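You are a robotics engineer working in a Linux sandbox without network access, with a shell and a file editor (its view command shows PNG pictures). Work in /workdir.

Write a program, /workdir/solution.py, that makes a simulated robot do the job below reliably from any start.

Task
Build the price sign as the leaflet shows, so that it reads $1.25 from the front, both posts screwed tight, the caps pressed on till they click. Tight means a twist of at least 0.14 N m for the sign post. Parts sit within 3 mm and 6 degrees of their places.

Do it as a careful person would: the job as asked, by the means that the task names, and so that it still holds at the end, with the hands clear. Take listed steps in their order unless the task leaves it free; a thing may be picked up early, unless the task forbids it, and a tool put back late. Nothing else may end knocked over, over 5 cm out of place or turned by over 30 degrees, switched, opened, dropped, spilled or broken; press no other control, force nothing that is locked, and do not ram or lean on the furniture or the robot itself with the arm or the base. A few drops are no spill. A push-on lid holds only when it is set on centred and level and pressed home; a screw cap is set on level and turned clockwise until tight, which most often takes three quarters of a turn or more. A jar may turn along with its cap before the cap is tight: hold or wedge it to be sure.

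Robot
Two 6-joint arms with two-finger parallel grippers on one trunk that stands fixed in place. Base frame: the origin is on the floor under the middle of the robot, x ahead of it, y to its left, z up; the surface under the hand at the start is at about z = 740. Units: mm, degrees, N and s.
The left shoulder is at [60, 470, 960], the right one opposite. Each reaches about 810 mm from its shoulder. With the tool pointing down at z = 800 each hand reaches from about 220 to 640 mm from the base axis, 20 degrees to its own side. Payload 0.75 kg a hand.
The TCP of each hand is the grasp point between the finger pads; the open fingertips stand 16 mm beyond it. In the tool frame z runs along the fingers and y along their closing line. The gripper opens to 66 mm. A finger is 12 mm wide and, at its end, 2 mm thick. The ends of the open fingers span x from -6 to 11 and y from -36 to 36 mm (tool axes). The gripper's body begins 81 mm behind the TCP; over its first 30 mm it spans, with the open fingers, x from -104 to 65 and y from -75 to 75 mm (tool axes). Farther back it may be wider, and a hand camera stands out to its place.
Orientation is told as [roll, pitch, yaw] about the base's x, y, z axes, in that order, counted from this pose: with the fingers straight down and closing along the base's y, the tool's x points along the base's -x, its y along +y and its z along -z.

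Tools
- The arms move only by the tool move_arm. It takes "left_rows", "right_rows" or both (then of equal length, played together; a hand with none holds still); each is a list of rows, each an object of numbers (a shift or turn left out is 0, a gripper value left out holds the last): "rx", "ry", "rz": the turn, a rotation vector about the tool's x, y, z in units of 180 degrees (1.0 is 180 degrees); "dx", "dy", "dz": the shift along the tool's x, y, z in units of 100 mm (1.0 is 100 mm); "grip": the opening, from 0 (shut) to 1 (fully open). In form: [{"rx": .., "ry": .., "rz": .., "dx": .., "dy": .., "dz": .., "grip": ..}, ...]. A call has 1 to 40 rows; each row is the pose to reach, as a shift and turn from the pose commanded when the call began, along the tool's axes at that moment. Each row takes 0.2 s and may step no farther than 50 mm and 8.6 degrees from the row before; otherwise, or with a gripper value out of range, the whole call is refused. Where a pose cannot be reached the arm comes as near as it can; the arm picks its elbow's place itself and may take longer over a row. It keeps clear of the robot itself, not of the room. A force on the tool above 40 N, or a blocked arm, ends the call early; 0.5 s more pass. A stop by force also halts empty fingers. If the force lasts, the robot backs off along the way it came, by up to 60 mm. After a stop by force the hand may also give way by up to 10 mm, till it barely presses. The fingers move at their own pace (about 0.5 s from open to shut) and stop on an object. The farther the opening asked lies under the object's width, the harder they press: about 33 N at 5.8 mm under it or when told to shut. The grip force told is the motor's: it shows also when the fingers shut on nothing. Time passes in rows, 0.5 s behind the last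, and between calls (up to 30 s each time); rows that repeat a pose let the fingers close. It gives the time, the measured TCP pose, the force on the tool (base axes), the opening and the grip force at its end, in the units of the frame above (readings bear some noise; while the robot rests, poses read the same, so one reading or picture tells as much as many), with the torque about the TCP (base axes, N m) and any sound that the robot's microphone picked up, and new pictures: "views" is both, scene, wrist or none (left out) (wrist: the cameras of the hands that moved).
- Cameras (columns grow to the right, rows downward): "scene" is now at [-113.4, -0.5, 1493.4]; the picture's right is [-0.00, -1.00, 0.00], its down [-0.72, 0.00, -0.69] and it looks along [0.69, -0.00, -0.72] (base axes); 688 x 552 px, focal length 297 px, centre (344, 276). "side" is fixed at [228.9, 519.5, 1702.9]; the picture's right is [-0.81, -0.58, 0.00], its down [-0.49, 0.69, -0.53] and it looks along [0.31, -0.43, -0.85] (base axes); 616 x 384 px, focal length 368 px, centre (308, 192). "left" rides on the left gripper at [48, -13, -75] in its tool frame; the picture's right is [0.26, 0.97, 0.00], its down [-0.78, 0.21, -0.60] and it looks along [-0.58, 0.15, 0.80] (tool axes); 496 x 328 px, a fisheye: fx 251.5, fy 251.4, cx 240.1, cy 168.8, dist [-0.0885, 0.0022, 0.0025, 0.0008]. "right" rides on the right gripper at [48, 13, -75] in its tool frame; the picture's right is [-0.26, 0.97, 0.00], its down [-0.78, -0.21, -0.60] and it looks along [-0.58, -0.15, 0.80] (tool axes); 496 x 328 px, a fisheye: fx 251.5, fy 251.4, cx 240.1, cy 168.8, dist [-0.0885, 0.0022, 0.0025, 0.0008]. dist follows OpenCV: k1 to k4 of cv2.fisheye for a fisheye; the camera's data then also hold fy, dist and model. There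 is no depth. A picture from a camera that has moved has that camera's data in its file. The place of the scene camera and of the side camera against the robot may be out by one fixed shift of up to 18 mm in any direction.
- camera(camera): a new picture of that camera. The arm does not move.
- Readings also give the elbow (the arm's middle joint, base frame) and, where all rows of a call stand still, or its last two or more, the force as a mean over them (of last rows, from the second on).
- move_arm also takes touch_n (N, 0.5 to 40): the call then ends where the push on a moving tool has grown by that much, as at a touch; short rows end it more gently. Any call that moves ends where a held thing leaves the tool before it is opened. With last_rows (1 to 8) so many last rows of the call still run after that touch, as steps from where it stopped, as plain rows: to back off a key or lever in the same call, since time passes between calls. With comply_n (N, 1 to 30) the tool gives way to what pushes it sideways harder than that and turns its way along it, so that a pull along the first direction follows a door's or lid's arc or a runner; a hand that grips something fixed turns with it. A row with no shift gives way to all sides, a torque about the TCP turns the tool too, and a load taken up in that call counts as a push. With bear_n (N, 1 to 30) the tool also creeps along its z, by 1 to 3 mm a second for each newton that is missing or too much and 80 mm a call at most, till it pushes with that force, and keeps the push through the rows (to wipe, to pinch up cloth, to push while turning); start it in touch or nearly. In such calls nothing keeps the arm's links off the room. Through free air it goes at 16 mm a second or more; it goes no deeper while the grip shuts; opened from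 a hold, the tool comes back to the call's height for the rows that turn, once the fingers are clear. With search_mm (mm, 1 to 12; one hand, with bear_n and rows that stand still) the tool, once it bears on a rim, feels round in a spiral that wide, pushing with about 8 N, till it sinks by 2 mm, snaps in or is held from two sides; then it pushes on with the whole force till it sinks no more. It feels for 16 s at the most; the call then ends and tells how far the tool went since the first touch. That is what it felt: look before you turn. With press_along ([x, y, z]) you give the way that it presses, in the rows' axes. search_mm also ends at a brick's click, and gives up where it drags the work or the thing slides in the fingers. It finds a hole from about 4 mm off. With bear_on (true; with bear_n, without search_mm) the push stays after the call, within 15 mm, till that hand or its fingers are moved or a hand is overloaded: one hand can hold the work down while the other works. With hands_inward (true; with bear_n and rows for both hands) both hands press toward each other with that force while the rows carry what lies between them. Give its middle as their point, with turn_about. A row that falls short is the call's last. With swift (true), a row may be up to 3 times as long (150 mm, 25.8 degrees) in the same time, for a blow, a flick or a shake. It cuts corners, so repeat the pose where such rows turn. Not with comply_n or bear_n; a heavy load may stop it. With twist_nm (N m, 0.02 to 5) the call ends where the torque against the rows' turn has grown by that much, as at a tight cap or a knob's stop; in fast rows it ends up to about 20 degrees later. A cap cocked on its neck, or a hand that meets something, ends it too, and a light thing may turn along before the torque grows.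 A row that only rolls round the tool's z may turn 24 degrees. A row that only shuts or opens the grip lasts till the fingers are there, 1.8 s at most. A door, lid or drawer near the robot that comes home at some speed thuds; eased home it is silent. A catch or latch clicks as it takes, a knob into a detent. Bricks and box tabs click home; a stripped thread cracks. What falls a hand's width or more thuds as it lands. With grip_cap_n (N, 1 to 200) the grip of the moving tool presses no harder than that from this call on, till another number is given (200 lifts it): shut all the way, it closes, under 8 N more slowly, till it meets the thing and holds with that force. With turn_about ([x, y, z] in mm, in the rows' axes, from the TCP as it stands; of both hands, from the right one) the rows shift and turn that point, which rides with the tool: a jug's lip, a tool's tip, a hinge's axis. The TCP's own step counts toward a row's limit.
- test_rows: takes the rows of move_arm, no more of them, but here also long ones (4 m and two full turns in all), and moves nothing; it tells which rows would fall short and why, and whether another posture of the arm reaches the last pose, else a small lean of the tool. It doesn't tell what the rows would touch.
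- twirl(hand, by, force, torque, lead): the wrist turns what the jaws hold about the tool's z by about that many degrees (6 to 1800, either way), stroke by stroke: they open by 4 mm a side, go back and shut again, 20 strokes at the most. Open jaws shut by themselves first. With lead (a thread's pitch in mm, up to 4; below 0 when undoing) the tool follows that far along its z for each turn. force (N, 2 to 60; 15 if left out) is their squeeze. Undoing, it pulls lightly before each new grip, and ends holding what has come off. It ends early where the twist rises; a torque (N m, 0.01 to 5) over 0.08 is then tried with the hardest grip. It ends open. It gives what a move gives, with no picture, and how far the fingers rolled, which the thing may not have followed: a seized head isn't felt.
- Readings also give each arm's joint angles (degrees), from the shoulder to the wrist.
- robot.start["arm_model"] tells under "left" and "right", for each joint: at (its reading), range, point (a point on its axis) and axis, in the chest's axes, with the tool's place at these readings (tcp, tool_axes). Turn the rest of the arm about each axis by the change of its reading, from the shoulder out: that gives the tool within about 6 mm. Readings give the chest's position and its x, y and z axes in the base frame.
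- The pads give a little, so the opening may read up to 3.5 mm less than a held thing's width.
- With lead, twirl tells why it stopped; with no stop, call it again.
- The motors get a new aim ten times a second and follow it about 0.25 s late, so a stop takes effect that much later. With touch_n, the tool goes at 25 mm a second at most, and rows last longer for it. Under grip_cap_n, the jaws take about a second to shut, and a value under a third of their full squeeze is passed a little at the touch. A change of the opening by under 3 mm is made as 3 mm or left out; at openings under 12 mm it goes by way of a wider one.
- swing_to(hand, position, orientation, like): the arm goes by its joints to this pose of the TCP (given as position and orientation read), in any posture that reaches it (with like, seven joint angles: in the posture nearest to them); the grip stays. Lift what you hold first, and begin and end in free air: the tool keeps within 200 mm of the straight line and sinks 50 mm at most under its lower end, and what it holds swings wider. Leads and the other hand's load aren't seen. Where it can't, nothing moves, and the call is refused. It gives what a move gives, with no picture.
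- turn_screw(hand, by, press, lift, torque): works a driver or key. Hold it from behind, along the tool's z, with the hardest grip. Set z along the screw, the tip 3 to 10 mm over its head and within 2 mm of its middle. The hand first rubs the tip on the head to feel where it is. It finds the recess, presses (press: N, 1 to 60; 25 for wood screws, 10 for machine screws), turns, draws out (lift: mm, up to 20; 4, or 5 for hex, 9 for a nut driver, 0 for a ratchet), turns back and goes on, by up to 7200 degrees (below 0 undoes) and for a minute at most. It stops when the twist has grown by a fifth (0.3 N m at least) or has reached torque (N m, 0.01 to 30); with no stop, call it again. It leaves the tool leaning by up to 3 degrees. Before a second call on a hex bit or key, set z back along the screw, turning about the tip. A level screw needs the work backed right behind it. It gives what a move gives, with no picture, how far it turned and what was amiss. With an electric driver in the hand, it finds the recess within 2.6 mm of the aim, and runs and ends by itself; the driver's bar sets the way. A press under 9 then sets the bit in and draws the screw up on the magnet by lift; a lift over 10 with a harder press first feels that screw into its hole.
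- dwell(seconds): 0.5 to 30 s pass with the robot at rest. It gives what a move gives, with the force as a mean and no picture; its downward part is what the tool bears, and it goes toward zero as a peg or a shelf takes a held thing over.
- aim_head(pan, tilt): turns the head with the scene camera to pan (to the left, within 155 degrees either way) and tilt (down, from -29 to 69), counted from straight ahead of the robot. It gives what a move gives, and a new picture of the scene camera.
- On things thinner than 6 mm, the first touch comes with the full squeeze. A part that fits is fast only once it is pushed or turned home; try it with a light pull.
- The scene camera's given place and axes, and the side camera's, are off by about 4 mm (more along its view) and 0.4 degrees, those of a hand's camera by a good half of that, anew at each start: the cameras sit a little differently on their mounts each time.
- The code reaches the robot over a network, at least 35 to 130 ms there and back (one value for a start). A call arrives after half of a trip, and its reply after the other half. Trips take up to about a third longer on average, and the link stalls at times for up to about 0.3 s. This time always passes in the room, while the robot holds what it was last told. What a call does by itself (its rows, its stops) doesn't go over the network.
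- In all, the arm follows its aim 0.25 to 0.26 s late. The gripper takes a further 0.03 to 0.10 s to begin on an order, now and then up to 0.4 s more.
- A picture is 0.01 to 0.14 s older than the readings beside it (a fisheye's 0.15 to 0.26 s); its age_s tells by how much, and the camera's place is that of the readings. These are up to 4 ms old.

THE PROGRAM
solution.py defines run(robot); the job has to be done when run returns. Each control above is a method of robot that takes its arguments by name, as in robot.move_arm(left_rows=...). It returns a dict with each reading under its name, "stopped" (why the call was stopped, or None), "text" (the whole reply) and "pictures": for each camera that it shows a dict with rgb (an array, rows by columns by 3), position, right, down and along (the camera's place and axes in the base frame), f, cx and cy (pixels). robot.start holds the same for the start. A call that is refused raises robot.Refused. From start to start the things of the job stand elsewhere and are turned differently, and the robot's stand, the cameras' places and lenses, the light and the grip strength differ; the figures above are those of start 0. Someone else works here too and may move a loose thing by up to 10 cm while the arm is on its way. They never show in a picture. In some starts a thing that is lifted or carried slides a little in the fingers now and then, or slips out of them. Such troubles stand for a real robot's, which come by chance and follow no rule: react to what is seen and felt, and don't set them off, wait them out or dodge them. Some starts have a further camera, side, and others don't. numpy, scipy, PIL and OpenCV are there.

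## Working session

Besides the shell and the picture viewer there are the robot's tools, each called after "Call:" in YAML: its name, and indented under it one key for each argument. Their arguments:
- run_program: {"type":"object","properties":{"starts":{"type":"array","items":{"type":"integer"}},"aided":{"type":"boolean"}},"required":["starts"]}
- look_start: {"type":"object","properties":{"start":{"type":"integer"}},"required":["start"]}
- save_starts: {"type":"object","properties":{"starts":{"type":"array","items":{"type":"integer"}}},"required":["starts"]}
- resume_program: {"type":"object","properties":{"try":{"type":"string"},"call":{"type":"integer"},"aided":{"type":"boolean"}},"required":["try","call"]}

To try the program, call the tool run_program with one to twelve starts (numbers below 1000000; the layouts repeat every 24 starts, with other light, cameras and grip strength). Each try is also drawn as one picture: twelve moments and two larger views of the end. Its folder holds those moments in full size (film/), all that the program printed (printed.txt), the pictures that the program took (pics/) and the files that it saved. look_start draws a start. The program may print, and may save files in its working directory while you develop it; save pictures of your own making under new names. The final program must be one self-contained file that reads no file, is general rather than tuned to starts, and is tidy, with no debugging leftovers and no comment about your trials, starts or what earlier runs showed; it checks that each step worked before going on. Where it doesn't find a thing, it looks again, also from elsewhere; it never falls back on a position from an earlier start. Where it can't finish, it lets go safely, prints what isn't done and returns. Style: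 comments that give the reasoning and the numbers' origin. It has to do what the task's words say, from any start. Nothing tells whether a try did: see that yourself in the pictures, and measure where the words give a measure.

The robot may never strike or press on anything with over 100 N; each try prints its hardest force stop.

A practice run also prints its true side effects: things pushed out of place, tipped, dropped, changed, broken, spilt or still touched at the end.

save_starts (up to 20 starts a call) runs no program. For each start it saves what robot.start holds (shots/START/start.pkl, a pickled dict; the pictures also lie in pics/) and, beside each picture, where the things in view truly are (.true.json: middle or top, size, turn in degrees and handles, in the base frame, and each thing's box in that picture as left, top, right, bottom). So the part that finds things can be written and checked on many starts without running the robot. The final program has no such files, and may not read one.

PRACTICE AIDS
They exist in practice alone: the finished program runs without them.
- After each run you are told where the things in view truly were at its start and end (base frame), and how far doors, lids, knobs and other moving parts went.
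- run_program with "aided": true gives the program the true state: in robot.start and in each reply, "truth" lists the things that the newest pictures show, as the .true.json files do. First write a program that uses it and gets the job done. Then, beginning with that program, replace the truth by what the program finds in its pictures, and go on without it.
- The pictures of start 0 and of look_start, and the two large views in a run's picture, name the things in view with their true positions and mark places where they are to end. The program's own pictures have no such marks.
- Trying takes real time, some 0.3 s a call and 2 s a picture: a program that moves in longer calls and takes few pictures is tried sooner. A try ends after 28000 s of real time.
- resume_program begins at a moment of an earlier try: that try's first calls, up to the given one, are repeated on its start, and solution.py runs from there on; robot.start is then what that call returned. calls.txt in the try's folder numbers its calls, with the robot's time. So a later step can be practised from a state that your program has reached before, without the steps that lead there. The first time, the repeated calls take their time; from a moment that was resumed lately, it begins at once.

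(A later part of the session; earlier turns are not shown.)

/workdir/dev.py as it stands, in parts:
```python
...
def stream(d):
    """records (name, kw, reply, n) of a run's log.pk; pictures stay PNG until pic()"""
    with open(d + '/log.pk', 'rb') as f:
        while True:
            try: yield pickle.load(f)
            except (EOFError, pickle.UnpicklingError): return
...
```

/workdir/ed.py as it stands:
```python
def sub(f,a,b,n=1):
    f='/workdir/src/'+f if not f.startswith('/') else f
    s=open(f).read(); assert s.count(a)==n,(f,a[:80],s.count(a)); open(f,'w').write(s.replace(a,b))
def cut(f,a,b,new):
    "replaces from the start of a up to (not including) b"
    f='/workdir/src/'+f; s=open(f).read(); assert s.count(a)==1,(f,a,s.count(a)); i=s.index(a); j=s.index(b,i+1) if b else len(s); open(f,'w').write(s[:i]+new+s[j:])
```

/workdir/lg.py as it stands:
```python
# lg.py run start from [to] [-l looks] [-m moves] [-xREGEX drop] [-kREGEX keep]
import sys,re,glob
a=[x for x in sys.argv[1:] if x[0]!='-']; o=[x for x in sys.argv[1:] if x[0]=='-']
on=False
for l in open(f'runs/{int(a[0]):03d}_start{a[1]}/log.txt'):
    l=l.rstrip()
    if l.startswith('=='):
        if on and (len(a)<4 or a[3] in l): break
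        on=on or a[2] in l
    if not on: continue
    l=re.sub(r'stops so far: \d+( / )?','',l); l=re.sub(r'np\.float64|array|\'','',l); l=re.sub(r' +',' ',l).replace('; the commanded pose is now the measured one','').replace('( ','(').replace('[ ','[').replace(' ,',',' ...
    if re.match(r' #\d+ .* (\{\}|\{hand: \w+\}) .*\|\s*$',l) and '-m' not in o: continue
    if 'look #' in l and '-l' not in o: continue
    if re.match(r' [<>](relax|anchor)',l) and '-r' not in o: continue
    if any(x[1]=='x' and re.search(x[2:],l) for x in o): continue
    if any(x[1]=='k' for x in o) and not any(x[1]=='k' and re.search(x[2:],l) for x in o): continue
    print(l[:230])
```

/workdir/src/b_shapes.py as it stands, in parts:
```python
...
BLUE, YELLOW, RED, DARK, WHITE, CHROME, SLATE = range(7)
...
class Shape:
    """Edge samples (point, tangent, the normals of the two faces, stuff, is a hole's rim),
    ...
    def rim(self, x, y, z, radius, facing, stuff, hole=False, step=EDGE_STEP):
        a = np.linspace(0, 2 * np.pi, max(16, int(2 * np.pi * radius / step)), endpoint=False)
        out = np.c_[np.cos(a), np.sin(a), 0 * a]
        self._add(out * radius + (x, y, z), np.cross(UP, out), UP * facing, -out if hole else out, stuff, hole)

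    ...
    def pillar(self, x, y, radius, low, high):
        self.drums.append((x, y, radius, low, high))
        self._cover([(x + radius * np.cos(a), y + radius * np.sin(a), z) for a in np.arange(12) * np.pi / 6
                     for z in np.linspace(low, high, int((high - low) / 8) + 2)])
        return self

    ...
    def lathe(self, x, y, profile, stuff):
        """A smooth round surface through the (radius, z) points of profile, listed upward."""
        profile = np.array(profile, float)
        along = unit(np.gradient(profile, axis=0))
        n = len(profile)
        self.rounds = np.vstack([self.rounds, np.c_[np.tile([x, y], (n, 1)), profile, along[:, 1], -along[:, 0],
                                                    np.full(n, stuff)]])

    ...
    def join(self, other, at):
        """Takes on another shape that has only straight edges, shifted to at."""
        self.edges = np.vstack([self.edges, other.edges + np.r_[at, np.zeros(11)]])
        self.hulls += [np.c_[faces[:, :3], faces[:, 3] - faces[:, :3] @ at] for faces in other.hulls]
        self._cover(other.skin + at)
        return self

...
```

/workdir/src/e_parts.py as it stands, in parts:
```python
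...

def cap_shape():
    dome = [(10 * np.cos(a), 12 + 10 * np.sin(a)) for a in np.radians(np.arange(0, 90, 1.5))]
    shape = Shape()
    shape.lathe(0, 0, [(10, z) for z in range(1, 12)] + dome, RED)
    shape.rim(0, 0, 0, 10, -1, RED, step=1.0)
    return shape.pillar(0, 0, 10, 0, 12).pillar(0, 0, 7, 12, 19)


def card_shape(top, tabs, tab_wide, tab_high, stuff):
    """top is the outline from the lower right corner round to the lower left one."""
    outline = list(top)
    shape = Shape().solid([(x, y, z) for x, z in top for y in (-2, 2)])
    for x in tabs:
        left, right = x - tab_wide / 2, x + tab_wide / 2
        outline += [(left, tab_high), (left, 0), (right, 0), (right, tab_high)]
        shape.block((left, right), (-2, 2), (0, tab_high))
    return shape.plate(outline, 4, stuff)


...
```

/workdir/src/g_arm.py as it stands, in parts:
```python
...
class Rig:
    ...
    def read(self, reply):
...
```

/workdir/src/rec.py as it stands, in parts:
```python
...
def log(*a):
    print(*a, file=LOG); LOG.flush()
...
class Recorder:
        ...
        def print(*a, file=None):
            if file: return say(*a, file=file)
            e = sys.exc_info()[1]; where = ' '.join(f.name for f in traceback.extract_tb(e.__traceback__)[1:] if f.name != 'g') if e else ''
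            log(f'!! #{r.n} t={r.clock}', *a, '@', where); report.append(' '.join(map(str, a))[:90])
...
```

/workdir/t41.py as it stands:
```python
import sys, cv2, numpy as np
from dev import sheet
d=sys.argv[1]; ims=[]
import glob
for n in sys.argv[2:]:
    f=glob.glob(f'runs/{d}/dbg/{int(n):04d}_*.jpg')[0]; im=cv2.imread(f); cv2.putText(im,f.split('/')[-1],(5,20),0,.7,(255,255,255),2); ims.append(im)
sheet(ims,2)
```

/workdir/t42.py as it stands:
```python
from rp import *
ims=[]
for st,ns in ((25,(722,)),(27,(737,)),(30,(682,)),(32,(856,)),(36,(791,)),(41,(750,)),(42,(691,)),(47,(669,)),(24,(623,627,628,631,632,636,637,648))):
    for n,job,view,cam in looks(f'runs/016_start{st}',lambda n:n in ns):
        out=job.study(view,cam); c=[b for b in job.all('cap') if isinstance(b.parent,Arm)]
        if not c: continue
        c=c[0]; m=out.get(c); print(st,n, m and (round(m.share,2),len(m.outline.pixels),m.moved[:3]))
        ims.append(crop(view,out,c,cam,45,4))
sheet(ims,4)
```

```bash
cd /workdir && python - <<'EOF'
from ed import *
cut('e_parts.py','def cap_shape():','def card_shape','''def cap_shape():
    dome = [(2.6 + 7.3 * np.cos(a), 14.7 + 7.3 * np.sin(a)) for a in np.radians(np.arange(0, 90, 1.5))]
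    shape = Shape()
    shape.lathe(0, 0, [(9.9, z) for z in range(1, 15)] + dome, RED)
    shape.rim(0, 0, 0, 9.85, -1, RED, step=1.0)
    return shape.pillar(0, 0, 9.9, 0, 14.7).pillar(0, 0, 7, 14.7, 20.4).pillar(0, 0, 2.6, 20.4, 22)


''')
EOF
python t42.py | head -9; for s in 41 45; do echo "=== $s"; grep -h "^==\|^!!\|<pull\|   end" runs/016_start$s/log.txt | cut -c1-190 | grep -v "end \(cap\|post\|head\|foot\|stand\)"; done
```

```text
25 722 (np.float64(0.97), 32, array([-1.  ,  0.35,  0.1 ]))
27 737 (np.float64(0.99), 33, array([-0.69,  0.33,  0.18]))
30 682 (np.float64(0.88), 33, array([-0.94, -0.09, -0.49]))
32 856 (np.float64(1.0), 34, array([-0.27, -0.75, -1.05]))
36 791 (np.float64(0.88), 33, array([-0.32,  0.02,  0.03]))
41 750 (np.float64(0.86), 32, array([-0.54,  0.3 ,  0.02]))
42 691 (np.float64(0.95), 32, array([-0.44, -0.02,  0.18]))
47 669 (np.float64(0.9), 31, array([-0.63, -0.06, -0.55]))
24 623 (np.float64(0.8), 29, array([-0.89, -0.18, -0.66]))
=== 41
== finding the parts #0 t=0 cpu=1
== bringing the base within reach #39 t=61.3 cpu=19
 <pull #65 t=96.6 (True, array([343.47, 123.13, -47.66]))
== screwing on the right post #65 t=96.6 cpu=20
== screwing on the left post #146 t=253.8 cpu=62
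== tightening the right post #232 t=377.7 cpu=71
== tightening the left post #278 t=456.8 cpu=76
== the tile rail #293 t=483.9 cpu=78
== bringing the grooved rail within reach #365 t=591.2 cpu=98
== the tile '$' #389 t=634.2 cpu=103
== the tile '1' #425 t=686.0 cpu=109
== the tile '.' #477 t=747.0 cpu=118
!! #477 t=747.0 the tile '.': no grip on the point tile suits @ slot_tile fetch_for fetch
!! #480 t=749.5 the tile '.': no grip on the point tile suits @ slot_tile fetch_for fetch
!! #483 t=752.1 the tile '.': no grip on the point tile suits @ slot_tile fetch_for fetch
== the tile '2' #483 t=752.1 cpu=120
== the tile '5' #516 t=793.5 cpu=125
!! #645 t=925.5 the tile '5': the tile does not go in @ slot_tile enter enter
== the grooved rail #672 t=960.2 cpu=155
== the right cap #721 t=1038.8 cpu=180
!! #732 t=1053.9 the right cap: the cap is not where it was @ press_cap fetch_for fetch take check_hold confirm
!! #750 t=1091.0 the right cap: the cap is not where it was @ press_cap fetch_for fetch take check_hold confirm
!! #756 t=1097.1 the right cap: the cap is not where it was @ press_cap fetch_for fetch take check_hold confirm
== finish #756 t=1097.1
!! #759 t=1100.6 while clearing the hands: the cap is not where it was @ relocate take check_hold confirm
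   end rack [-431.61 72.83 -0.25 -0.07 0.19 136.38] est [ 618.7 -240.   764.3]
   end tile [75.34 9.08 61.27 0.68 -0.19 -0.58] est [283.9 171.9 837.3] true@759 [298.0, 183.0, 838.0] yaw -47.0 tilt 0
   end tile [-413.02 54.15 2.94 -0.13 0.29 137.48] est [ 586.9 -213.7  778.9] true@745 [588.0, -214.0, 780.0] yaw -90.0 tilt 0
   end tile [-74.26 9.75 60.79 0.21 0.03 -0.36] est [386.1  62.9 836.8] true@759 [400.0, 75.0, 838.0] yaw -47.0 tilt 0
   end point tile [-488.78 126.57 3.17 0.18 0.41 136.84] est [ 586.4 -318.3  779.2] true@759 [588.0, -318.0, 780.0] yaw -90.0 tilt 0
   end tile [33.82 9.41 60.69 0.11 0.01 -0.81] est [311.9 141.4 836.7] true@759 [326.0, 153.0, 838.0] yaw -47.0 tilt 0
   end tile [-476.52 25.69 35.16 -0.26 -0.07 136.63] est [ 651.4 -240.1  811.1] true@745 [653.0, -240.0, 812.0] yaw -90.0 tilt 0
   end tile [-33.06 9.47 60.74 0.18 0.21 -0.18] est [357.9  93.  836.8] true@759 [371.0, 105.0, 838.0] yaw -47.0 tilt 0
   end base [0.00 0.00 0.00 0.00 0.00 0.00] est [342.  123.3 754.5] true@759 [344.0, 125.0, 755.0] yaw -47.0 tilt 0
   end tile rail [1.45 9.29 53.97 0.73 -0.05 0.08] est [334.4 118.1 804.1] true@759 [349.0, 129.0, 806.0] yaw 133.0 tilt 0
   end grooved rail [-1.13 7.24 129.70 2.05 0.12 -0.09] est [337.8 117.8 880.9] true@759 [349.0, 129.0, 880.0] yaw 133.0 tilt 2
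=== 45
== finding the parts #0 t=0 cpu=1
== bringing the base within reach #39 t=57.1 cpu=17
 <pull #67 t=93.8 (True, array([309.24,  46.34, -73.29]))
 <pull #92 t=125.6 (True, array([367.71, 157.2 , -31.7 ]))
 <pull #109 t=147.4 (True, array([378.38, 144.11, -30.18]))
== screwing on the right post #109 t=147.4 cpu=23
== screwing on the left post #191 t=296.7 cpu=70
== tightening the right post #265 t=401.1 cpu=77
!! #322 t=506.9 tightening the right post: the post does not get tight @ tighten
== tightening the left post #341 t=533.3 cpu=85
== the tile rail #391 t=611.3 cpu=92
== bringing the grooved rail within reach #462 t=702.2 cpu=106
== the tile '$' #487 t=739.2 cpu=109
== the tile '1' #535 t=797.6 cpu=117
== the tile '.' #602 t=889.9 cpu=128
!! #687 t=1008.0 the tile '.': a straight move is out of reach @ slot_tile enter enter slide
!! #691 t=1012.5 the tile '.': no grip on the point tile suits @ slot_tile fetch_for fetch
!! #696 t=1017.8 the tile '.': a pose is out of the right arm's reach @ slot_tile bring approach travel
== finish #696 t=1017.8
!! #702 t=1029.1 while clearing the hands: the point tile is not where it was @ relocate set_down check_hold confirm
   end rack [409.85 -229.82 -3.83 -0.01 0.44 -59.60] est [ 625.4 -249.2  764.5]
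   end tile [370.10 -163.04 -0.07 -0.56 0.50 -59.85] est [ 592.9 -171.2  779.2] true@702 [588.0, -162.0, 780.0] yaw -90.0 tilt 0
   end tile [396.91 -207.07 -0.14 -0.03 0.36 -59.81] est [ 593.3 -222.8  779.4] true@702 [588.0, -214.0, 780.0] yaw -90.0 tilt 0
   end tile [-74.72 8.54 63.20 4.16 0.70 -0.13] est [295.8 201.1 838.4] true@702 [291.0, 209.0, 838.0] yaw -30.0 tilt 3
   end point tile [76.67 -170.69 9.47 -1.89 -1.89 -60.27] est [336.5 -26.5 786.3] true@702 [357.0, -19.0, 798.0] yaw -88.0 tilt 50
   end tile [440.06 -152.00 31.73 0.00 0.37 -59.61] est [ 658.2 -197.2  811.6] true@702 [653.0, -188.0, 812.0] yaw -90.0 tilt 0
   end tile [467.85 -194.57 30.14 0.07 0.61 -58.52] est [ 660.5 -248.2  810.3] true@702 [653.0, -240.0, 812.0] yaw -90.0 tilt 0
   end tile [-32.86 8.53 62.75 1.71 0.32 -0.59] est [332.4 181.2 838.4] true@702 [341.0, 180.0, 834.0] yaw -18.0 tilt 71
   end base [0.00 0.00 0.00 0.00 0.00 0.00] est [357.3 157.7 754.4] true@702 [353.0, 166.0, 755.0] yaw -30.0 tilt 0
   end tile rail [0.57 9.00 55.58 -0.05 -3.57 179.79] est [361.8 165.1 805.7] true@702 [357.0, 173.0, 806.0] yaw -30.0 tilt 0
   end grooved rail [36.97 -180.14 -0.62 0.54 0.26 120.15] est [297.4 -16.2 751.1] true@702 [294.0, -10.0, 751.0] yaw -90.0 tilt 0
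```

```bash
cd /workdir && cat > tj.py <<'EOF'
# true jumps of things: python tj.py RUN start...
from dev import *
for st in sys.argv[2:]:
    last={}; out=[]
    for name,kw,r,n in stream(f'runs/{int(sys.argv[1]):03d}_start{st}'):
        if name in('note',) or not r.get('truth'): continue
        hands=[np.array(r[h+'_position']) for h in ('left','right')]
        for t in r['truth']:
            k=t['name']; c=np.array(t['centre'])
            if k in('cap','post','tile','price tile') or sum(x['name']==k for x in r['truth'])>1: continue
            if k in last:
                c0,n0,near=last[k]
                if np.linalg.norm(c-c0)>15 and not near and min(np.linalg.norm(h-c) for h in hands)>60: out.append(f'{k} #{n0}-{n} {c0}->{c}')
            last[k]=(c,n,min(np.linalg.norm(h-c) for h in hands)<130 and min(r['left_grip_width'],r['right_grip_width'])<45)
    print(st,'; '.join(out)[:600])
EOF
python - <<'EOF'
from dev import *
for name,kw,r,n in stream('runs/016_start45'):
    if name=='camera' and n>600: print([(t['name'],t['centre'],t['yaw'],t['tilt']) for t in r['truth']]); break
EOF
python lg.py 16 45 "tile '1'" "finish" | grep -v "^ slide" | cut -c1-150 | head -75
```

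```text
[('sign base', [353.0, 166.0, 755.0], -30.0, 0), ('tile rail', [356.0, 172.0, 806.0], -30.0, 0), ('five tile', [588.0, -162.0, 780.0], -90.0, 0), ('dollar tile', [292.0, 209.0, 838.0], -30.0, 0), ('point tile', [588.0, -318.0, 780.0], -90.0, 0), ('two tile', [653.0, -188.0, 812.0], -90.0, 0), ('one tile', [327.0, 189.0, 838.0], -30.0, 1), ('grooved rail', [294.0, -10.0, 751.0], -90.0, 0), ('red header card', [660.0, 320.0, 786.0], -90.0, 0), ('white foot card', [616.0, 320.0, 767.0], -90.0, 0), ('sign post', [453.0, 116.0, 829.0], -83.0, 0), ('sign post', [260.0, 229.0, 829.0], -144.0, 0), ('post cap', [342.0, 241.0, 751.0], 82.0, 0), ('post cap', [392.0, 514.0, 751.0], 115.0, 0)]
== the tile 1 #535 t=797.6 cpu=117
 >take #535 t=797.6 (right, tile, ([0., 0., 66.]), 90, 44, est [657.7 -301.7 810.6] true@535 [653.0, -292.0, 812.0] yaw -90.0 tilt 0)
 #536 t=803.4 move_arm right {} -> p[618.5, -298.2, 885.9] F[-0.1, -0.3, 2.9] T[-0.07, 0.17, -0.2] w65.8 |, the hardest at 40 N
 #537 t=804.5 dwell right {} -> p[618.4, -298.2, 885.6] F[1.1, 1.0, 3.0] T[-0.12, 0.16, -0.23] w65.8 |, the hardest at 40 N
 #539 t=806.2 move_arm right {} -> p[636.9, -293.8, 869.1] F[-8.2, -2.9, 1.9] T[0.07, -0.11, 0.09] w46.8 |, the hardest at 40 N
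 #540 t=807.2 dwell right {} -> p[637.0, -293.8, 869.1] F[-6.2, -3.5, 2.8] T[0.1, -0.03, 0.08] w46.8 |, the hardest at 40 N
 #542 t=808.5 move_arm right {} -> p[634.2, -294.2, 866.8] F[10.4, 4.9, -3.9] T[-0.12, 0.13, -0.2] w46.8 |, the hardest at 40 N
 #543 t=810.0 move_arm right {} -> p[652.2, -292.7, 851.1] F[-8.3, -3.5, 2.5] T[-0.16, 0.1, -0.11] w46.8 |, the hardest at 40 N
 #544 t=810.8 move_arm right {} -> p[651.0, -292.7, 848.5] F[1.9, 1.5, 3.1] T[-0.09, 0.17, -0.18] w46.8 |, the hardest at 40 N
 #545 t=812.0 move_arm right {} -> p[650.7, -292.8, 848.0] F[-7.1, -3.4, 3.6] T[0.13, -0.2, 0.17] w34.8 |, the hardest at 40 N
 <clasp #545 t=812.0 (tile, 34.8, 32.8)
 #546 t=813.5 move_arm right {} -> p[650.8, -292.1, 872.7] F[1.6, 0.1, -6.2] T[0.07, -0.21, 0.17] w34.8 |, the hardest at 40 N
 #547 t=814.6 dwell right {} -> p[651.0, -292.1, 873.2] F[1.4, 1.5, -6.3] T[0.14, -0.15, 0.15] w34.8 |, the hardest at 40 N
 <take #548 t=814.6 (34.8, [-0.43 0.01 -2.52 0.07 -1.53 -0.06])
 #549 t=821.3 move_arm right {} -> p[318.6, 181.4, 962.5] F[-0.5, -2.9, 2.6] T[-0.2, 0.16, -0.04] w34.8 |, the hardest at 40 N
 <watch #549 t=821.3 (([-81.7, 102.62, 131.85]), ([0.29, -0.49, -0.82]))
 #550 t=822.5 dwell right {} -> p[318.6, 181.4, 962.2] F[-0.5, -3.0, 2.6] T[-0.21, 0.18, -0.04] w34.8 |, the hardest at 40 N
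 #553 t=825.8 move_arm right {} -> p[327.3, 191.9, 942.5] F[-3.3, -7.5, 22.2] T[-0.04, 0.38, -0.01] w34.8 |, the hardest at 40 N
 >enter #553 t=825.8 right tile 14.0 6
 #554 t=826.9 dwell right {} -> p[328.2, 192.1, 942.4] F[-2.2, -8.2, 21.8] T[0.02, 0.4, 0.01] w34.8 |, the hardest at 40 N
 check_hold #556 [-5.02 14.48 71.73 5.14 1.99 -0.24] sd [0.26 0.21 0.21] F [-2.2, -8.2, 21.8] w 34.8
 #557 t=830.7 move_arm right {} -> p[333.6, 189.4, 940.4] F[-3.8, -8.6, 20.6] T[0.21, 0.34, 0.04] w34.8 |, the hardest at 40 N
 #558 t=833.7 move_arm right {} -> p[334.9, 187.5, 940.2] F[-5.3, -15.0, 19.9] T[0.67, 0.24, 0.02] w34.8 |, the hardest at 40 N
 #559 t=836.6 move_arm right {} -> p[335.9, 188.7, 940.2] F[-4.8, -15.8, 18.0] T[0.45, 0.26, 0.14] w34.8 |, the hardest at 40 N
 #560 t=841.0 move_arm right {} -> p[339.2, 188.0, 939.5] F[-0.2, -8.7, 25.3] T[0.15, 0.46, -0.05] w34.8 |, the hardest at 40 N
 #561 t=842.1 dwell right {} -> p[339.7, 187.8, 939.3] F[-1.6, -7.9, 25.7] T[0.17, 0.48, -0.04] w34.8 |, the hardest at 40 N
 check_hold #563 [1.66 17.61 69.67 6.19 6.91 -1.13] sd [0.28 0.21 0.21] F [-1.6, -7.9, 25.7] w 34.8
 #564 t=845.6 move_arm right {} -> p[339.5, 186.8, 940.2] F[-1.4, -7.9, 16.8] T[0.47, 0.21, 0.04] w34.8 |, the hardest at 40 N
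 #565 t=846.7 dwell right {} -> p[339.8, 186.8, 940.2] F[-0.1, -8.3, 16.3] T[0.46, 0.15, -0.01] w34.8 |, the hardest at 40 N
 check_hold #567 [3.87 15.39 70.26 5.53 5.58 -0.87] sd [0.26 0.21 0.21] F [-0.1, -8.3, 16.3] w 34.8
 #568 t=850.6 move_arm right {} -> p[340.7, 187.4, 939.7] F[0.1, -4.7, 18.4] T[0.26, 0.18, -0.01] w34.8 |, the hardest at 40 N
 #569 t=853.4 move_arm right {} -> p[341.2, 185.9, 939.6] F[0.2, -3.8, 21.5] T[0.27, 0.14, -0.06] w34.8 |, the hardest at 40 N
 #570 t=856.3 move_arm right {} -> p[342.4, 186.4, 939.3] F[-1.0, -7.0, 20.0] T[-0.06, 0.21, -0.02] w34.8 |, the hardest at 40 N
 #571 t=860.7 move_arm right {} -> p[344.8, 185.8, 938.0] F[-4.5, -19.5, 23.3] T[0.25, 0.26, 0.03] w34.8 |, the hardest at 40 N
 #572 t=861.8 dwell right {} -> p[345.9, 185.5, 937.8] F[-4.3, -18.4, 23.6] T[0.26, 0.3, 0.02] w34.8 |, the hardest at 40 N
 check_hold #574 [10.12 17.65 68.00 6.10 5.54 -1.26] sd [0.25 0.20 0.21] F [-4.3, -18.4, 23.6] w 34.8
 #575 t=865.5 move_arm right {} -> p[326.9, 183.5, 898.6] F[0.3, 1.0, 3.2] T[-0.09, -0.04, 0.01] w34.8 |, the hardest at 40 N
 #576 t=866.5 dwell right {} -> p[326.8, 183.4, 898.2] F[0.2, 0.5, 3.4] T[-0.1, 0.0, -0.02] w34.8 |, the hardest at 40 N
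 check_hold #578 [-3.13 -0.37 28.31 0.56 3.77 0.69] sd [0.21 0.18 0.15] F [0.2, 0.5, 3.4] w 34.8
 #579 t=868.9 move_arm right {} -> p[325.9, 182.0, 891.2] F[-0.2, 0.1, 1.9] T[-0.27, 0.14, -0.04] w34.8 |, the hardest at 40 N
 #580 t=869.9 move_arm right {} -> p[327.6, 182.6, 888.9] F[-6.3, -16.3, 0.4] T[0.16, -0.05, -0.01] w34.8 |, the hardest at 40 N
 #581 t=871.0 move_arm right {} -> p[330.9, 182.4, 886.5] F[-5.9, -14.5, 0.5] T[0.08, 0.02, 0.0] w34.8 |, the hardest at 40 N
 #582 t=872.5 move_arm right {} -> p[331.7, 184.1, 886.3] F[-0.8, 2.5, 10.0] T[-0.36, -0.03, -0.07] w34.8 |, the hardest at 40 N
 #583 t=873.6 dwell right {} -> p[331.7, 184.1, 886.3] F[-1.9, -6.9, 8.5] T[0.11, -0.07, -0.04] w34.8 |, the hardest at 40 N
 check_hold #585 [0.96 3.25 15.98 0.95 3.77 0.22] sd [0.20 0.17 0.15] F [-1.9, -6.9, 8.5] w 34.8
 #586 t=875.9 move_arm right {} -> p[330.0, 183.4, 894.3] F[1.6, 5.1, -6.1] T[0.21, -0.14, 0.02] w34.8 |, the hardest at 40 N
 #587 t=877.0 dwell right {} -> p[329.9, 183.7, 894.9] F[2.4, 4.7, -5.8] T[0.22, -0.17, 0.0] w34.8 |, the hardest at 40 N
 check_hold #589 [-1.14 1.72 25.19 0.65 4.49 0.33] sd [0.21 0.17 0.16] F [2.4, 4.7, -5.8] w 34.8
 #590 t=879.2 move_arm right {} -> p[328.6, 185.1, 890.8] F[-3.0, -10.4, 0.3] T[0.3, -0.01, 0.01] w34.8 |, the hardest at 40 N
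 #591 t=880.2 move_arm right {} -> p[328.2, 182.7, 882.8] F[0.7, 3.1, 3.4] T[-0.11, 0.11, -0.06] w34.8 |, the hardest at 40 N
 #592 t=881.2 move_arm right {} -> p[328.8, 184.4, 886.4] F[-5.9, -16.0, 0.7] T[0.23, -0.14, 0.01] w34.8 |, the hardest at 40 N
 #593 t=882.7 move_arm right {} -> p[331.1, 182.5, 878.6] F[1.4, 2.9, 3.9] T[-0.03, -0.08, -0.08] w34.8 |, the hardest at 40 N
 #594 t=883.8 dwell right {} -> p[331.1, 182.5, 877.9] F[-0.4, 0.1, 3.7] T[-0.03, -0.06, -0.08] w34.8 |, the hardest at 40 N
 check_hold #596 [0.27 -0.81 8.09 -1.48 4.11 -0.07] sd [0.22 0.32 0.15] F [-0.4, 0.1, 3.7] w 34.8
 #597 t=885.5 move_arm right {} -> p[331.0, 182.5, 878.9] F[-2.3, -8.9, -2.3] T[0.36, -0.25, -0.04] w34.8 |, the hardest at 40 N
 #598 t=887.3 move_arm right {} -> p[330.9, 182.2, 878.8] F[-3.8, -10.3, -1.0] T[0.23, -0.18, 0.02] w39.8 |, the hardest at 40 N
 #599 t=888.9 move_arm right {} -> p[318.8, 161.8, 903.3] F[5.8, 16.8, -2.8] T[-0.14, 0.13, -0.03] w39.8 |, the hardest at 40 N
 #600 t=889.9 dwell right {} -> p[318.7, 161.8, 903.5] F[7.1, 17.7, -1.8] T[-0.16, 0.08, -0.04] w39.8 |, the hardest at 40 N
 <is_home #602 t=889.9 (tile, np.True_, [-0.17 -0.12 1.40 -0.07 0.38 -0.48], est [333.3 181.7 838.8] true@602 [327.0, 188.0, 838.0] yaw -30.0 tilt 1)
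== the tile . #602 t=889.9 cpu=128
 >take #602 t=889.9 (right, point tile, ([0., 0., 66.]), 90, 50, est [593. -327.8 779.5] true@602 [588.0, -318.0, 780.0] yaw -90.0 tilt 0)
 #603 t=896.0 move_arm right {} -> p[554.1, -324.0, 851.2] F[1.2, 0.5, 3.4] T[0.19, 0.22, 0.1] w65.8 |, the hardest at 40 N
 #604 t=897.1 dwell right {} -> p[554.1, -324.1, 851.0] F[2.1, 0.2, 3.7] T[0.17, 0.18, 0.13] w65.8 |, the hardest at 40 N
 #606 t=898.9 move_arm right {} -> p[578.8, -320.9, 837.4] F[-6.6, -3.1, 3.3] T[-0.18, -0.22, -0.07] w30.7 |, the hardest at 40 N
 #607 t=900.0 dwell right {} -> p[579.0, -320.8, 837.4] F[-6.3, -2.8, 2.7] T[-0.12, -0.21, -0.13] w30.7 |, the hardest at 40 N
 #609 t=901.6 move_arm right {} -> p[574.1, -322.2, 839.3] F[7.5, 2.1, -6.8] T[-0.11, -0.2, -0.09] w30.7 |, the hardest at 40 N
 #610 t=902.5 move_arm right {} -> p[571.8, -318.9, 838.1] F[7.3, 3.9, -5.5] T[-0.06, -0.19, -0.16] w30.7 |, the hardest at 40 N
 #611 t=904.1 move_arm right {} -> p[591.1, -317.9, 821.5] F[-5.7, -1.2, 3.4] T[-0.06, -0.19, -0.21] w30.7 |, the hardest at 40 N
 #612 t=904.9 move_arm right {} -> p[588.4, -318.4, 822.0] F[7.7, 3.8, -5.8] T[-0.06, -0.17, -0.2] w30.7 |, the hardest at 40 N
 #613 t=905.7 move_arm right {} -> p[587.2, -319.4, 821.4] F[5.4, 1.4, -7.7] T[-0.1, -0.2, -0.13] w30.7 |, the hardest at 40 N
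 #614 t=906.9 move_arm right {} -> p[587.2, -318.9, 821.8] F[5.2, 2.9, -0.8] T[-0.03, -0.04, -0.13] w19.0 |, the hardest at 40 N
 <clasp #614 t=906.9 (point tile, 19.0, 32.9)
 #615 t=908.4 move_arm right {} -> p[586.9, -318.8, 849.5] F[7.6, 3.1, -6.2] T[-0.18, -0.19, -0.12] w19.0 |, the hardest at 40 N
 #616 t=909.5 dwell right {} -> p[586.7, -318.8, 849.6] F[6.6, 2.9, -6.2] T[-0.17, -0.15, -0.11] w19.0 |, the hardest at 40 N
 <take #617 t=909.5 (19.0, [1.22 -0.05 0.75 -0.28 -1.45 0.40])
```

```bash
cd /workdir && sed -i "s/    l=re.sub(r'stops so far: \\\\d+( \/ )?','',l)/    l=re.sub(r'stops so far: \\\\d+(, the hardest at \\\\d+ N)?( \/ )?','',l)/" lg.py && grep -n "stops so far" lg.py | cut -c1-120; python t41.py 016_start45 551 552 555 556; ls runs/016_start45/film | head -20
```

```text
11:    l=re.sub(r'stops so far: \d+(, the hardest at \d+ N)?( / )?','',l); l=re.sub(r'np\.float64|array|\'','',l); l=re.
00_0s.png
01_36s.png
02_68s.png
03_104s.png
04_146s.png
05_244s.png
06_338s.png
07_471s.png
08_650s.png
09_766s.png
10_896s.png
11_1029s.png
```

View /workdir/v/a.png

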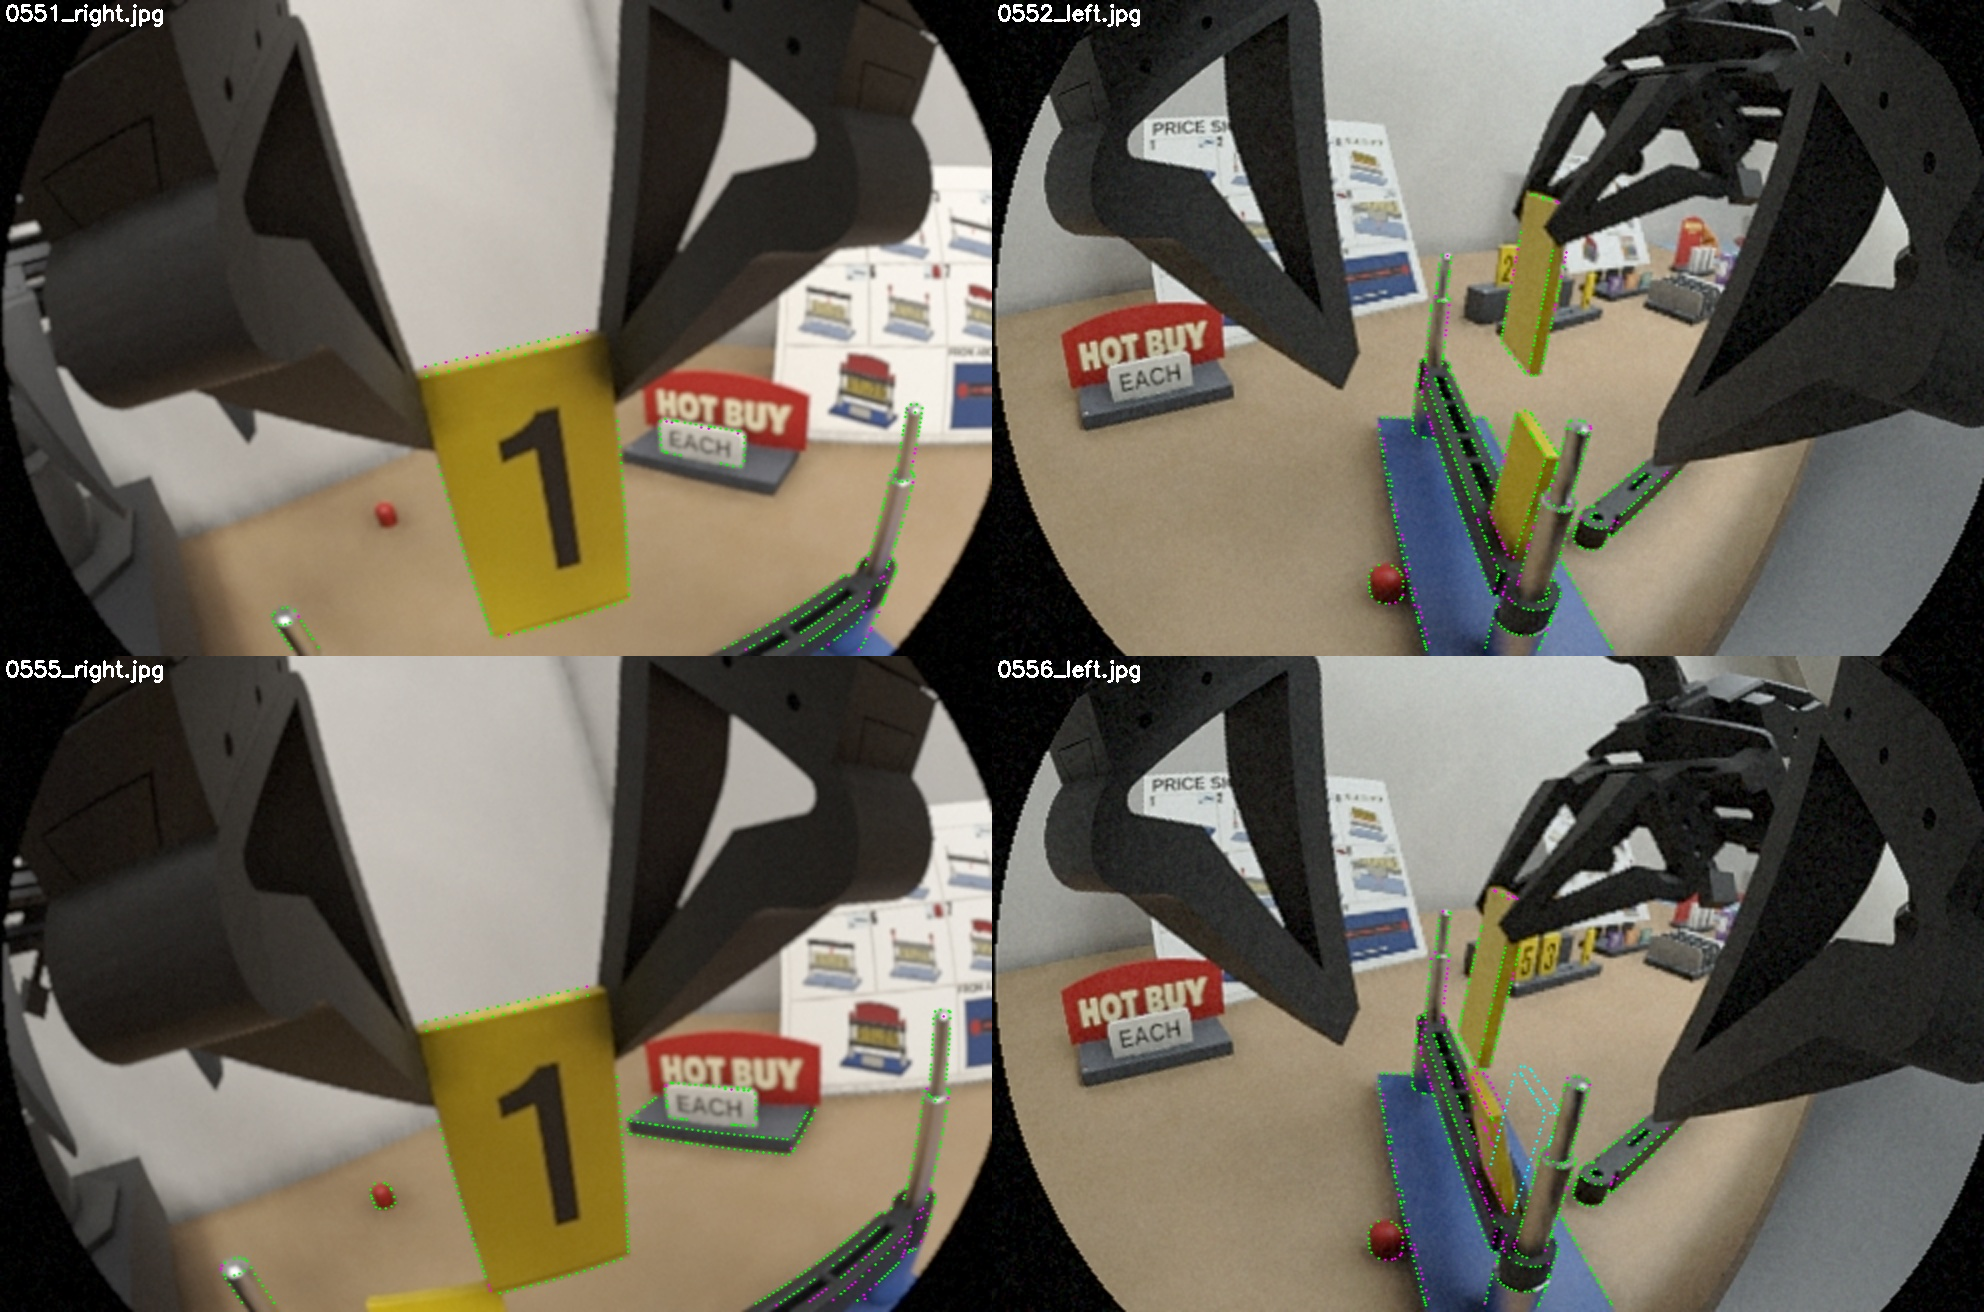

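```bash
cd /workdir && cat > tj.py <<'EOF'
# true moves of the base, and of other things while not held: python tj.py RUN start...
from dev import *
import re
for st in sys.argv[2:]:
    d=f'runs/{int(sys.argv[1]):03d}_start{st}'; steps=[(int(m[2]),m[1]) for m in re.finditer(r'^== (.*) #(\d+)',open(d+'/log.txt').read(),re.M)]
    step=lambda n:[s for k,s in steps if k<=n][-1].replace('the ','').replace('bringing ','').replace(' within reach','')[:18]
    last={}; out=[]; held={}; base=None
    for name,kw,r,n in stream(d):
        if name=='note':
            if kw=='look':
                for k,p,lost,par in r[2]['bodies']:
                    if par in('left','right'): held[k.split()[-1]]=n
            continue
        if name not in('camera','start') or not r.get('truth'): continue
        for t in r['truth']:
            k=t['name']; c=np.array(t['centre'])
            if k=='sign base':
                if base is not None and (np.linalg.norm(c-base[0])>5 or abs(t['yaw']-base[1])>2): out.append(f'base[{step(n)} #{n}] {(c-base[0])[:2].astype(int)} {t["yaw"]-base[1]:.0f}'); base=None
                base=base or (c,t['yaw']); continue
            if k in ('post cap','sign post'):
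                seen=last.setdefault(k,[])
                if not any(np.linalg.norm(c-o)<12 for o in seen):
                    if len(seen)>=2 and c[2]<816 and n-held.get(k.split()[-1],-99)>14 and abs(c[2]-(751 if 'cap' in k else 813))<2: out.append(f'**{k}[{step(n)} #{n}] ->{c[:2].astype(int)}')
                    seen.append(c)
                continue
            if k in last and np.linalg.norm(c-last[k][0])>12 and held.get(k.split()[-1],-1)<last[k][1]-3 and (c[2]<760 or 'card' in k or 'tile' in k and c[2]<815): out.append(f'**{k}[{step(n)} #{n}] {(c-last[k][0]).astype(int)}')
            last[k]=(c,n)
    print(st,'; '.join(out)[:700])
EOF
python tj.py 16 24 25 27 30 32 34 36 38 41 42 45 47
```

```text
24 **tile rail[base #50] [ 0  0 24]; base[base #81] [-100  -26] 33; base[screwing on right  #104] [-120   52] 9; base[screwing on right  #148] [1 5] 2; base[screwing on left p #178] [0 6] 2; **tile rail[tile rail #334] [-1 -2 25]; **dollar tile[tile '$' #402] [ 0 -1 24]; **point tile[tile '.' #469] [ 1 -1 26]; **five tile[tile '5' #536] [ 1  0 24]; **post cap[right cap #598] ->[455 543]; **red header card[header card #855] [ 3  0 24]; **white foot card[foot card #903] [ 1  1 24]
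25 base[base #84] [-14   7] 6; base[base #103] [-35   9] 14; base[screwing on right  #133] [-227   46] 59; base[tightening left po #304] [-2  6] 0; **tile rail[tile rail #385] [ 0  0 25]; **tile rail[tile rail #408] [ 0  0 22]; **dollar tile[tile '$' #478] [ 0 -1 26]; **point tile[tile '.' #563] [ 2  1 31]; **five tile[tile '5' #633] [ 2  1 31]
27 base[base #66] [-108  104] -59; base[base #92] [-127  -80] -25; base[base #113] [45  9] -9; base[screwing on right  #134] [-19  39] -10; base[screwing on left p #232] [2 5] 2; **tile rail[tile rail #418] [ 0  1 25]; **tile rail[tile rail #442] [ 0  1 21]; **dollar tile[tile '$' #507] [ 0 -1 24]; **point tile[tile '.' #578] [ 0  0 27]; **five tile[tile '5' #653] [ 0 -1 24]
30 base[base #48] [ -9 -19] 8; base[screwing on right  #69] [-25 -10] -8; **tile rail[tile rail #340] [-1 -1 23]; **dollar tile[tile '$' #394] [ 0  0 24]; **point tile[tile '.' #485] [ 2  1 28]; **five tile[tile '5' #562] [ 1  1 26]
32 base[base #57] [-82 -72] -336; base[base #85] [-114  111] 62; base[base #113] [-27   7] 11; base[base #137] [117  45] 51; base[screwing on right  #157] [-22 -26] 13; base[tightening right p #418] [-2  6] 1; **tile rail[tile rail #494] [ 0  1 25]; **tile rail[tile rail #519] [ 1  0 23]; **dollar tile[tile '$' #585] [ 2  1 28]; **point tile[tile '.' #660] [ 3  2 28]; **five tile[tile '5' #779] [ 0  0 28]
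34 base[screwing on right  #60] [-70 -35] -13; base[screwing on left p #186] [-1  5] 0; **tile rail[tile rail #258] [ 1  1 24]; **tile rail[tile rail #281] [-1  1 22]; **dollar tile[tile '$' #365] [ 0  1 25]; **point tile[tile '.' #445] [ 1  1 26]; **five tile[tile '5' #524] [ 1  0 25]
36 base[base #64] [  8 -77] -331; base[base #95] [-129   80] 63; base[base #124] [-41  32] 15; base[base #145] [72 40] 31; base[screwing on right  #163] [-10  -9] 5; base[screwing on left p #306] [-5  7] 2; base[tightening right p #346] [-6  5] -1; **tile rail[tile rail #447] [ 0  0 24]; **tile rail[tile rail #470] [-1  3 21]; **dollar tile[tile '$' #539] [ 1 -1 26]; **point tile[tile '.' #612] [ 0  0 25]; **five tile[tile '5' #678] [ 1  0 25]
38 base[screwing on right  #69] [-142   38] -1; base[screwing on left p #142] [-1  6] 3; **tile rail[tile rail #320] [ 0  1 21]; **dollar tile[tile '$' #388] [ 1  1 25]; **point tile[tile '.' #458] [ 1  0 27]; **five tile[tile '5' #526] [ 1  0 25]; **red header card[header card #868] [-2 -1 20]; **red header card[header card #919] [-1  0 25]
41 base[screwing on right  #65] [-122   79] 29; **tile rail[tile rail #308] [ 3  1 24]; **tile rail[tile rail #331] [-1  1 23]; **dollar tile[tile '$' #402] [ 1  0 26]; **five tile[tile '5' #529] [ 2  2 30]
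42 base[base #48] [-27  76] -4; base[base #73] [-109   13] -39; **sign post[base #73] ->[400 196]; base[base #100] [-94  29] -37; **sign post[base #100] ->[339 239]; **sign post[base #100] ->[411 286]; base[base #119] [27 17] -1; base[base #142] [-43 -99] -37; base[screwing on right  #169] [19 33] -13; base[screwing on right  #238] [0 7] 2; **tile rail[tile rail #391] [ 2  1 25]; **tile rail[tile rail #414] [ 1 -1 23]; **dollar tile[tile '$' #481] [ 1 -1 28]; **point tile[tile '.' #553] [ 3  1 33]; **five tile[tile '5' #619] [ 0  0 26]
45 base[base #67] [-155  -14] 55; base[base #92] [ 57 107] 41; base[screwing on right  #109] [ 11 -12] 2; base[tightening right p #268] [-9  7] -1; base[tightening right p #296] [-5  4] 1; base[tightening left po #344] [-6  5] 0; **tile rail[tile rail #405] [ 0  0 26]; **tile rail[tile rail #428] [-1  1 23]; **dollar tile[tile '$' #502] [-1  0 24]; **point tile[tile '.' #617] [ 0  0 29]
47 base[screwing on right  #61] [-24  57] 7; base[tightening right p #267] [-5  7] 0; **tile rail[tile rail #334] [-1  0 23]; **tile rail[tile rail #377] [ 0  0 23]; **dollar tile[tile '$' #448] [ 0  0 23]; **point tile[tile '.' #519] [ 0  1 27]; **five tile[tile '5' #587] [ 1  0 26]
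```

```bash
cd /workdir && python lg.py 16 42 "finding" "screwing" -k"search|pull|take|set_down|!!|clasp" | cut -c1-170; for s in 32 36; do grep -B6 "^!!.*base is not" runs/016_start$s/log.txt | grep -v "^  #" | cut -c1-200; done
```

```text
 <search #6 t=4.9 (rack, True, est [624.7 -236.2 764.5])
 <search #6 t=4.9 (stand, True, est [641. 328.4 747.3])
 <search #6 t=4.9 (base, True, est [596.2 70.2 754.5] true@6 [592.0, 65.0, 755.0] yaw 113.0 tilt 0)
 <search #6 t=4.9 (tile rail, True, est [489.2 -274.7 750.2] true@6 [485.0, -279.0, 750.0] yaw -76.0 tilt 0)
 <search #6 t=4.9 (grooved rail, True, est [349.7 -128.3 751.2] true@6 [346.0, -134.0, 751.0] yaw -106.0 tilt 0)
 <search #6 t=4.9 (cap, True, est [397. 492. 749.5] true@6 [394.0, 483.0, 751.0] yaw -130.0 tilt 0)
 <search #6 t=4.9 (cap, True, est [457. 364. 749.5] true@6 [451.0, 354.0, 751.0] yaw 106.0 tilt 0)
 <search #6 t=4.9 (post, True, est [418.8 280.6 813. ] true@6 [417.0, 272.0, 813.0] yaw 119.0 tilt 0)
 <search #6 t=4.9 (post, True, est [407.3 191.3 813. ] true@6 [404.0, 183.0, 813.0] yaw 123.0 tilt 0)
 >pull #27 t=39.6 (0, ([594.69, 68.58, 112.81]), ([352.39, 101.73, -15.49]), 28)
 <pull #27 t=39.6 (False, ([594.69, 68.58, 112.81]))
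 >pull #27 t=39.6 (1, ([594.69, 68.58, 112.81]), ([351.29, 93.63, -12.74]), 33)
 <clasp #37 t=59.2 (stud, 7.2, 33.1)
 <pull #48 t=72.3 (True, ([565.25, 145.74, 109.65]))
 >pull #48 t=72.3 (0, ([565.25, 145.74, 109.65]), ([353.59, 104.71, -13.55]), 30)
 <clasp #58 t=87.2 (stud, 7.2, 33.2)
 <pull #73 t=106.9 (True, ([458.41, 156.77, 70.62]))
 >pull #73 t=106.9 (0, ([458.41, 156.77, 70.62]), ([352.08, 99.06, -14.07]), 17)
 <clasp #84 t=120.1 (stud, 7.2, 33.0)
 <pull #100 t=140.7 (True, ([366.48, 186.12, 32.7 ]))
 >pull #100 t=140.7 (0, ([366.48, 186.12, 32.7 ]), ([354.89, 105.38, -15.76]), 11)
 <clasp #111 t=154.3 (stud, 7.2, 32.4)
 <pull #119 t=162.8 (True, ([393.9, 203.33, 32.82]))
 >pull #119 t=162.8 (1, ([393.9, 203.33, 32.82]), ([349.66, 103.6, -18.07]), 10)
 <clasp #128 t=177.1 (stud, 7.2, 32.9)
 <pull #142 t=195.3 (True, ([351.05, 105.39, -4.7 ]))
!! #142 t=195.3 bringing the base within reach: something is no longer where it was @ <lambda> place_base
 <search #145 t=196.8 (post, False, )
 <search #145 t=196.8 (post, False, )
 <search #148 t=205.4 (post, True, est [344. 247.1 813. ] true@148 [340.0, 241.0, 813.0] yaw 110.0 tilt 0)
 >pull #151 t=209.7 (0, ([350.95, 105.28, -4.65]), ([368.28, 129.06, -18.6 ]), 4)
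 <clasp #159 t=220.3 (stud, 7.2, 33.1)
 <pull #169 t=232.2 (True, ([369.64, 138.18, -17.94]))
 >relax #79 t=122.3 ('left', array([ 56.06,  29.12, 111.22, -24.82,  49.87, 128.22]), 'F', [9.9, -6.1, -2.4], 'T', [0.04, -0.14, 0.15], 'w', 7.3)
    look #85 l: base 0.92/134 d25.4, cap 1.00/15 d2.4, cap 0.76/29 d0.3
 <pull #85 t=128.8 (True, array([ 276.85,  104.98, -107.94]))
 >pull #85 t=128.8 (0, array([ 276.85,  104.98, -107.94]), array([358.49, 136.21, -37.01]), 13)
    look #88 l: stand 1.00/36 d0.7, Grail 0.86/191 d1.7, foot 0.92/14 d0.5, cap 1.00/26 d0.7, post 0.92/105 d0.3, base 0.45/225 d1.7, post 0.70/57 d0.0
    look #91 l: stand 1.00/24 d0.6, Grail 0.86/114 d0.4, cap 0.77/30 d0.3, post 0.95/86 d0.4, base 0.44/206 d0.5, post 0.65/24 d0.1
!! #91 t=138.5 bringing the base within reach: the base is not where it was @ <lambda> place_base pull close_in confirm
 <clasp #75 t=110.1 ('stud', 7.2, 33.0)
 >relax #89 t=130.2 ('left', array([ 61.8 ,  50.03,  80.83, -30.3 ,  85.28, 147.27]), 'F', [11.2, 2.5, -0.6], 'T', [0.03, -0.38, -0.15], 'w', 7.2)
    look #95 l: base 0.92/136 d27.9, stand 0.95/40 d1.5, head 0.89/20 d0.1, cap 1.00/21 d0.7, post 0.94/136 d0.5, post 0.83/39 d0.2
 <pull #95 t=136.4 (True, array([329.56,  71.57, -91.07]))
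 >pull #95 t=136.4 (0, array([329.56,  71.57, -91.07]), array([347.11, 130.95, -40.96]), 10)
    look #98 l: base 0.45/271 d1.7
!! #98 t=145.0 bringing the base within reach: the base is not where it was @ <lambda> place_base pull close_in confirm
```

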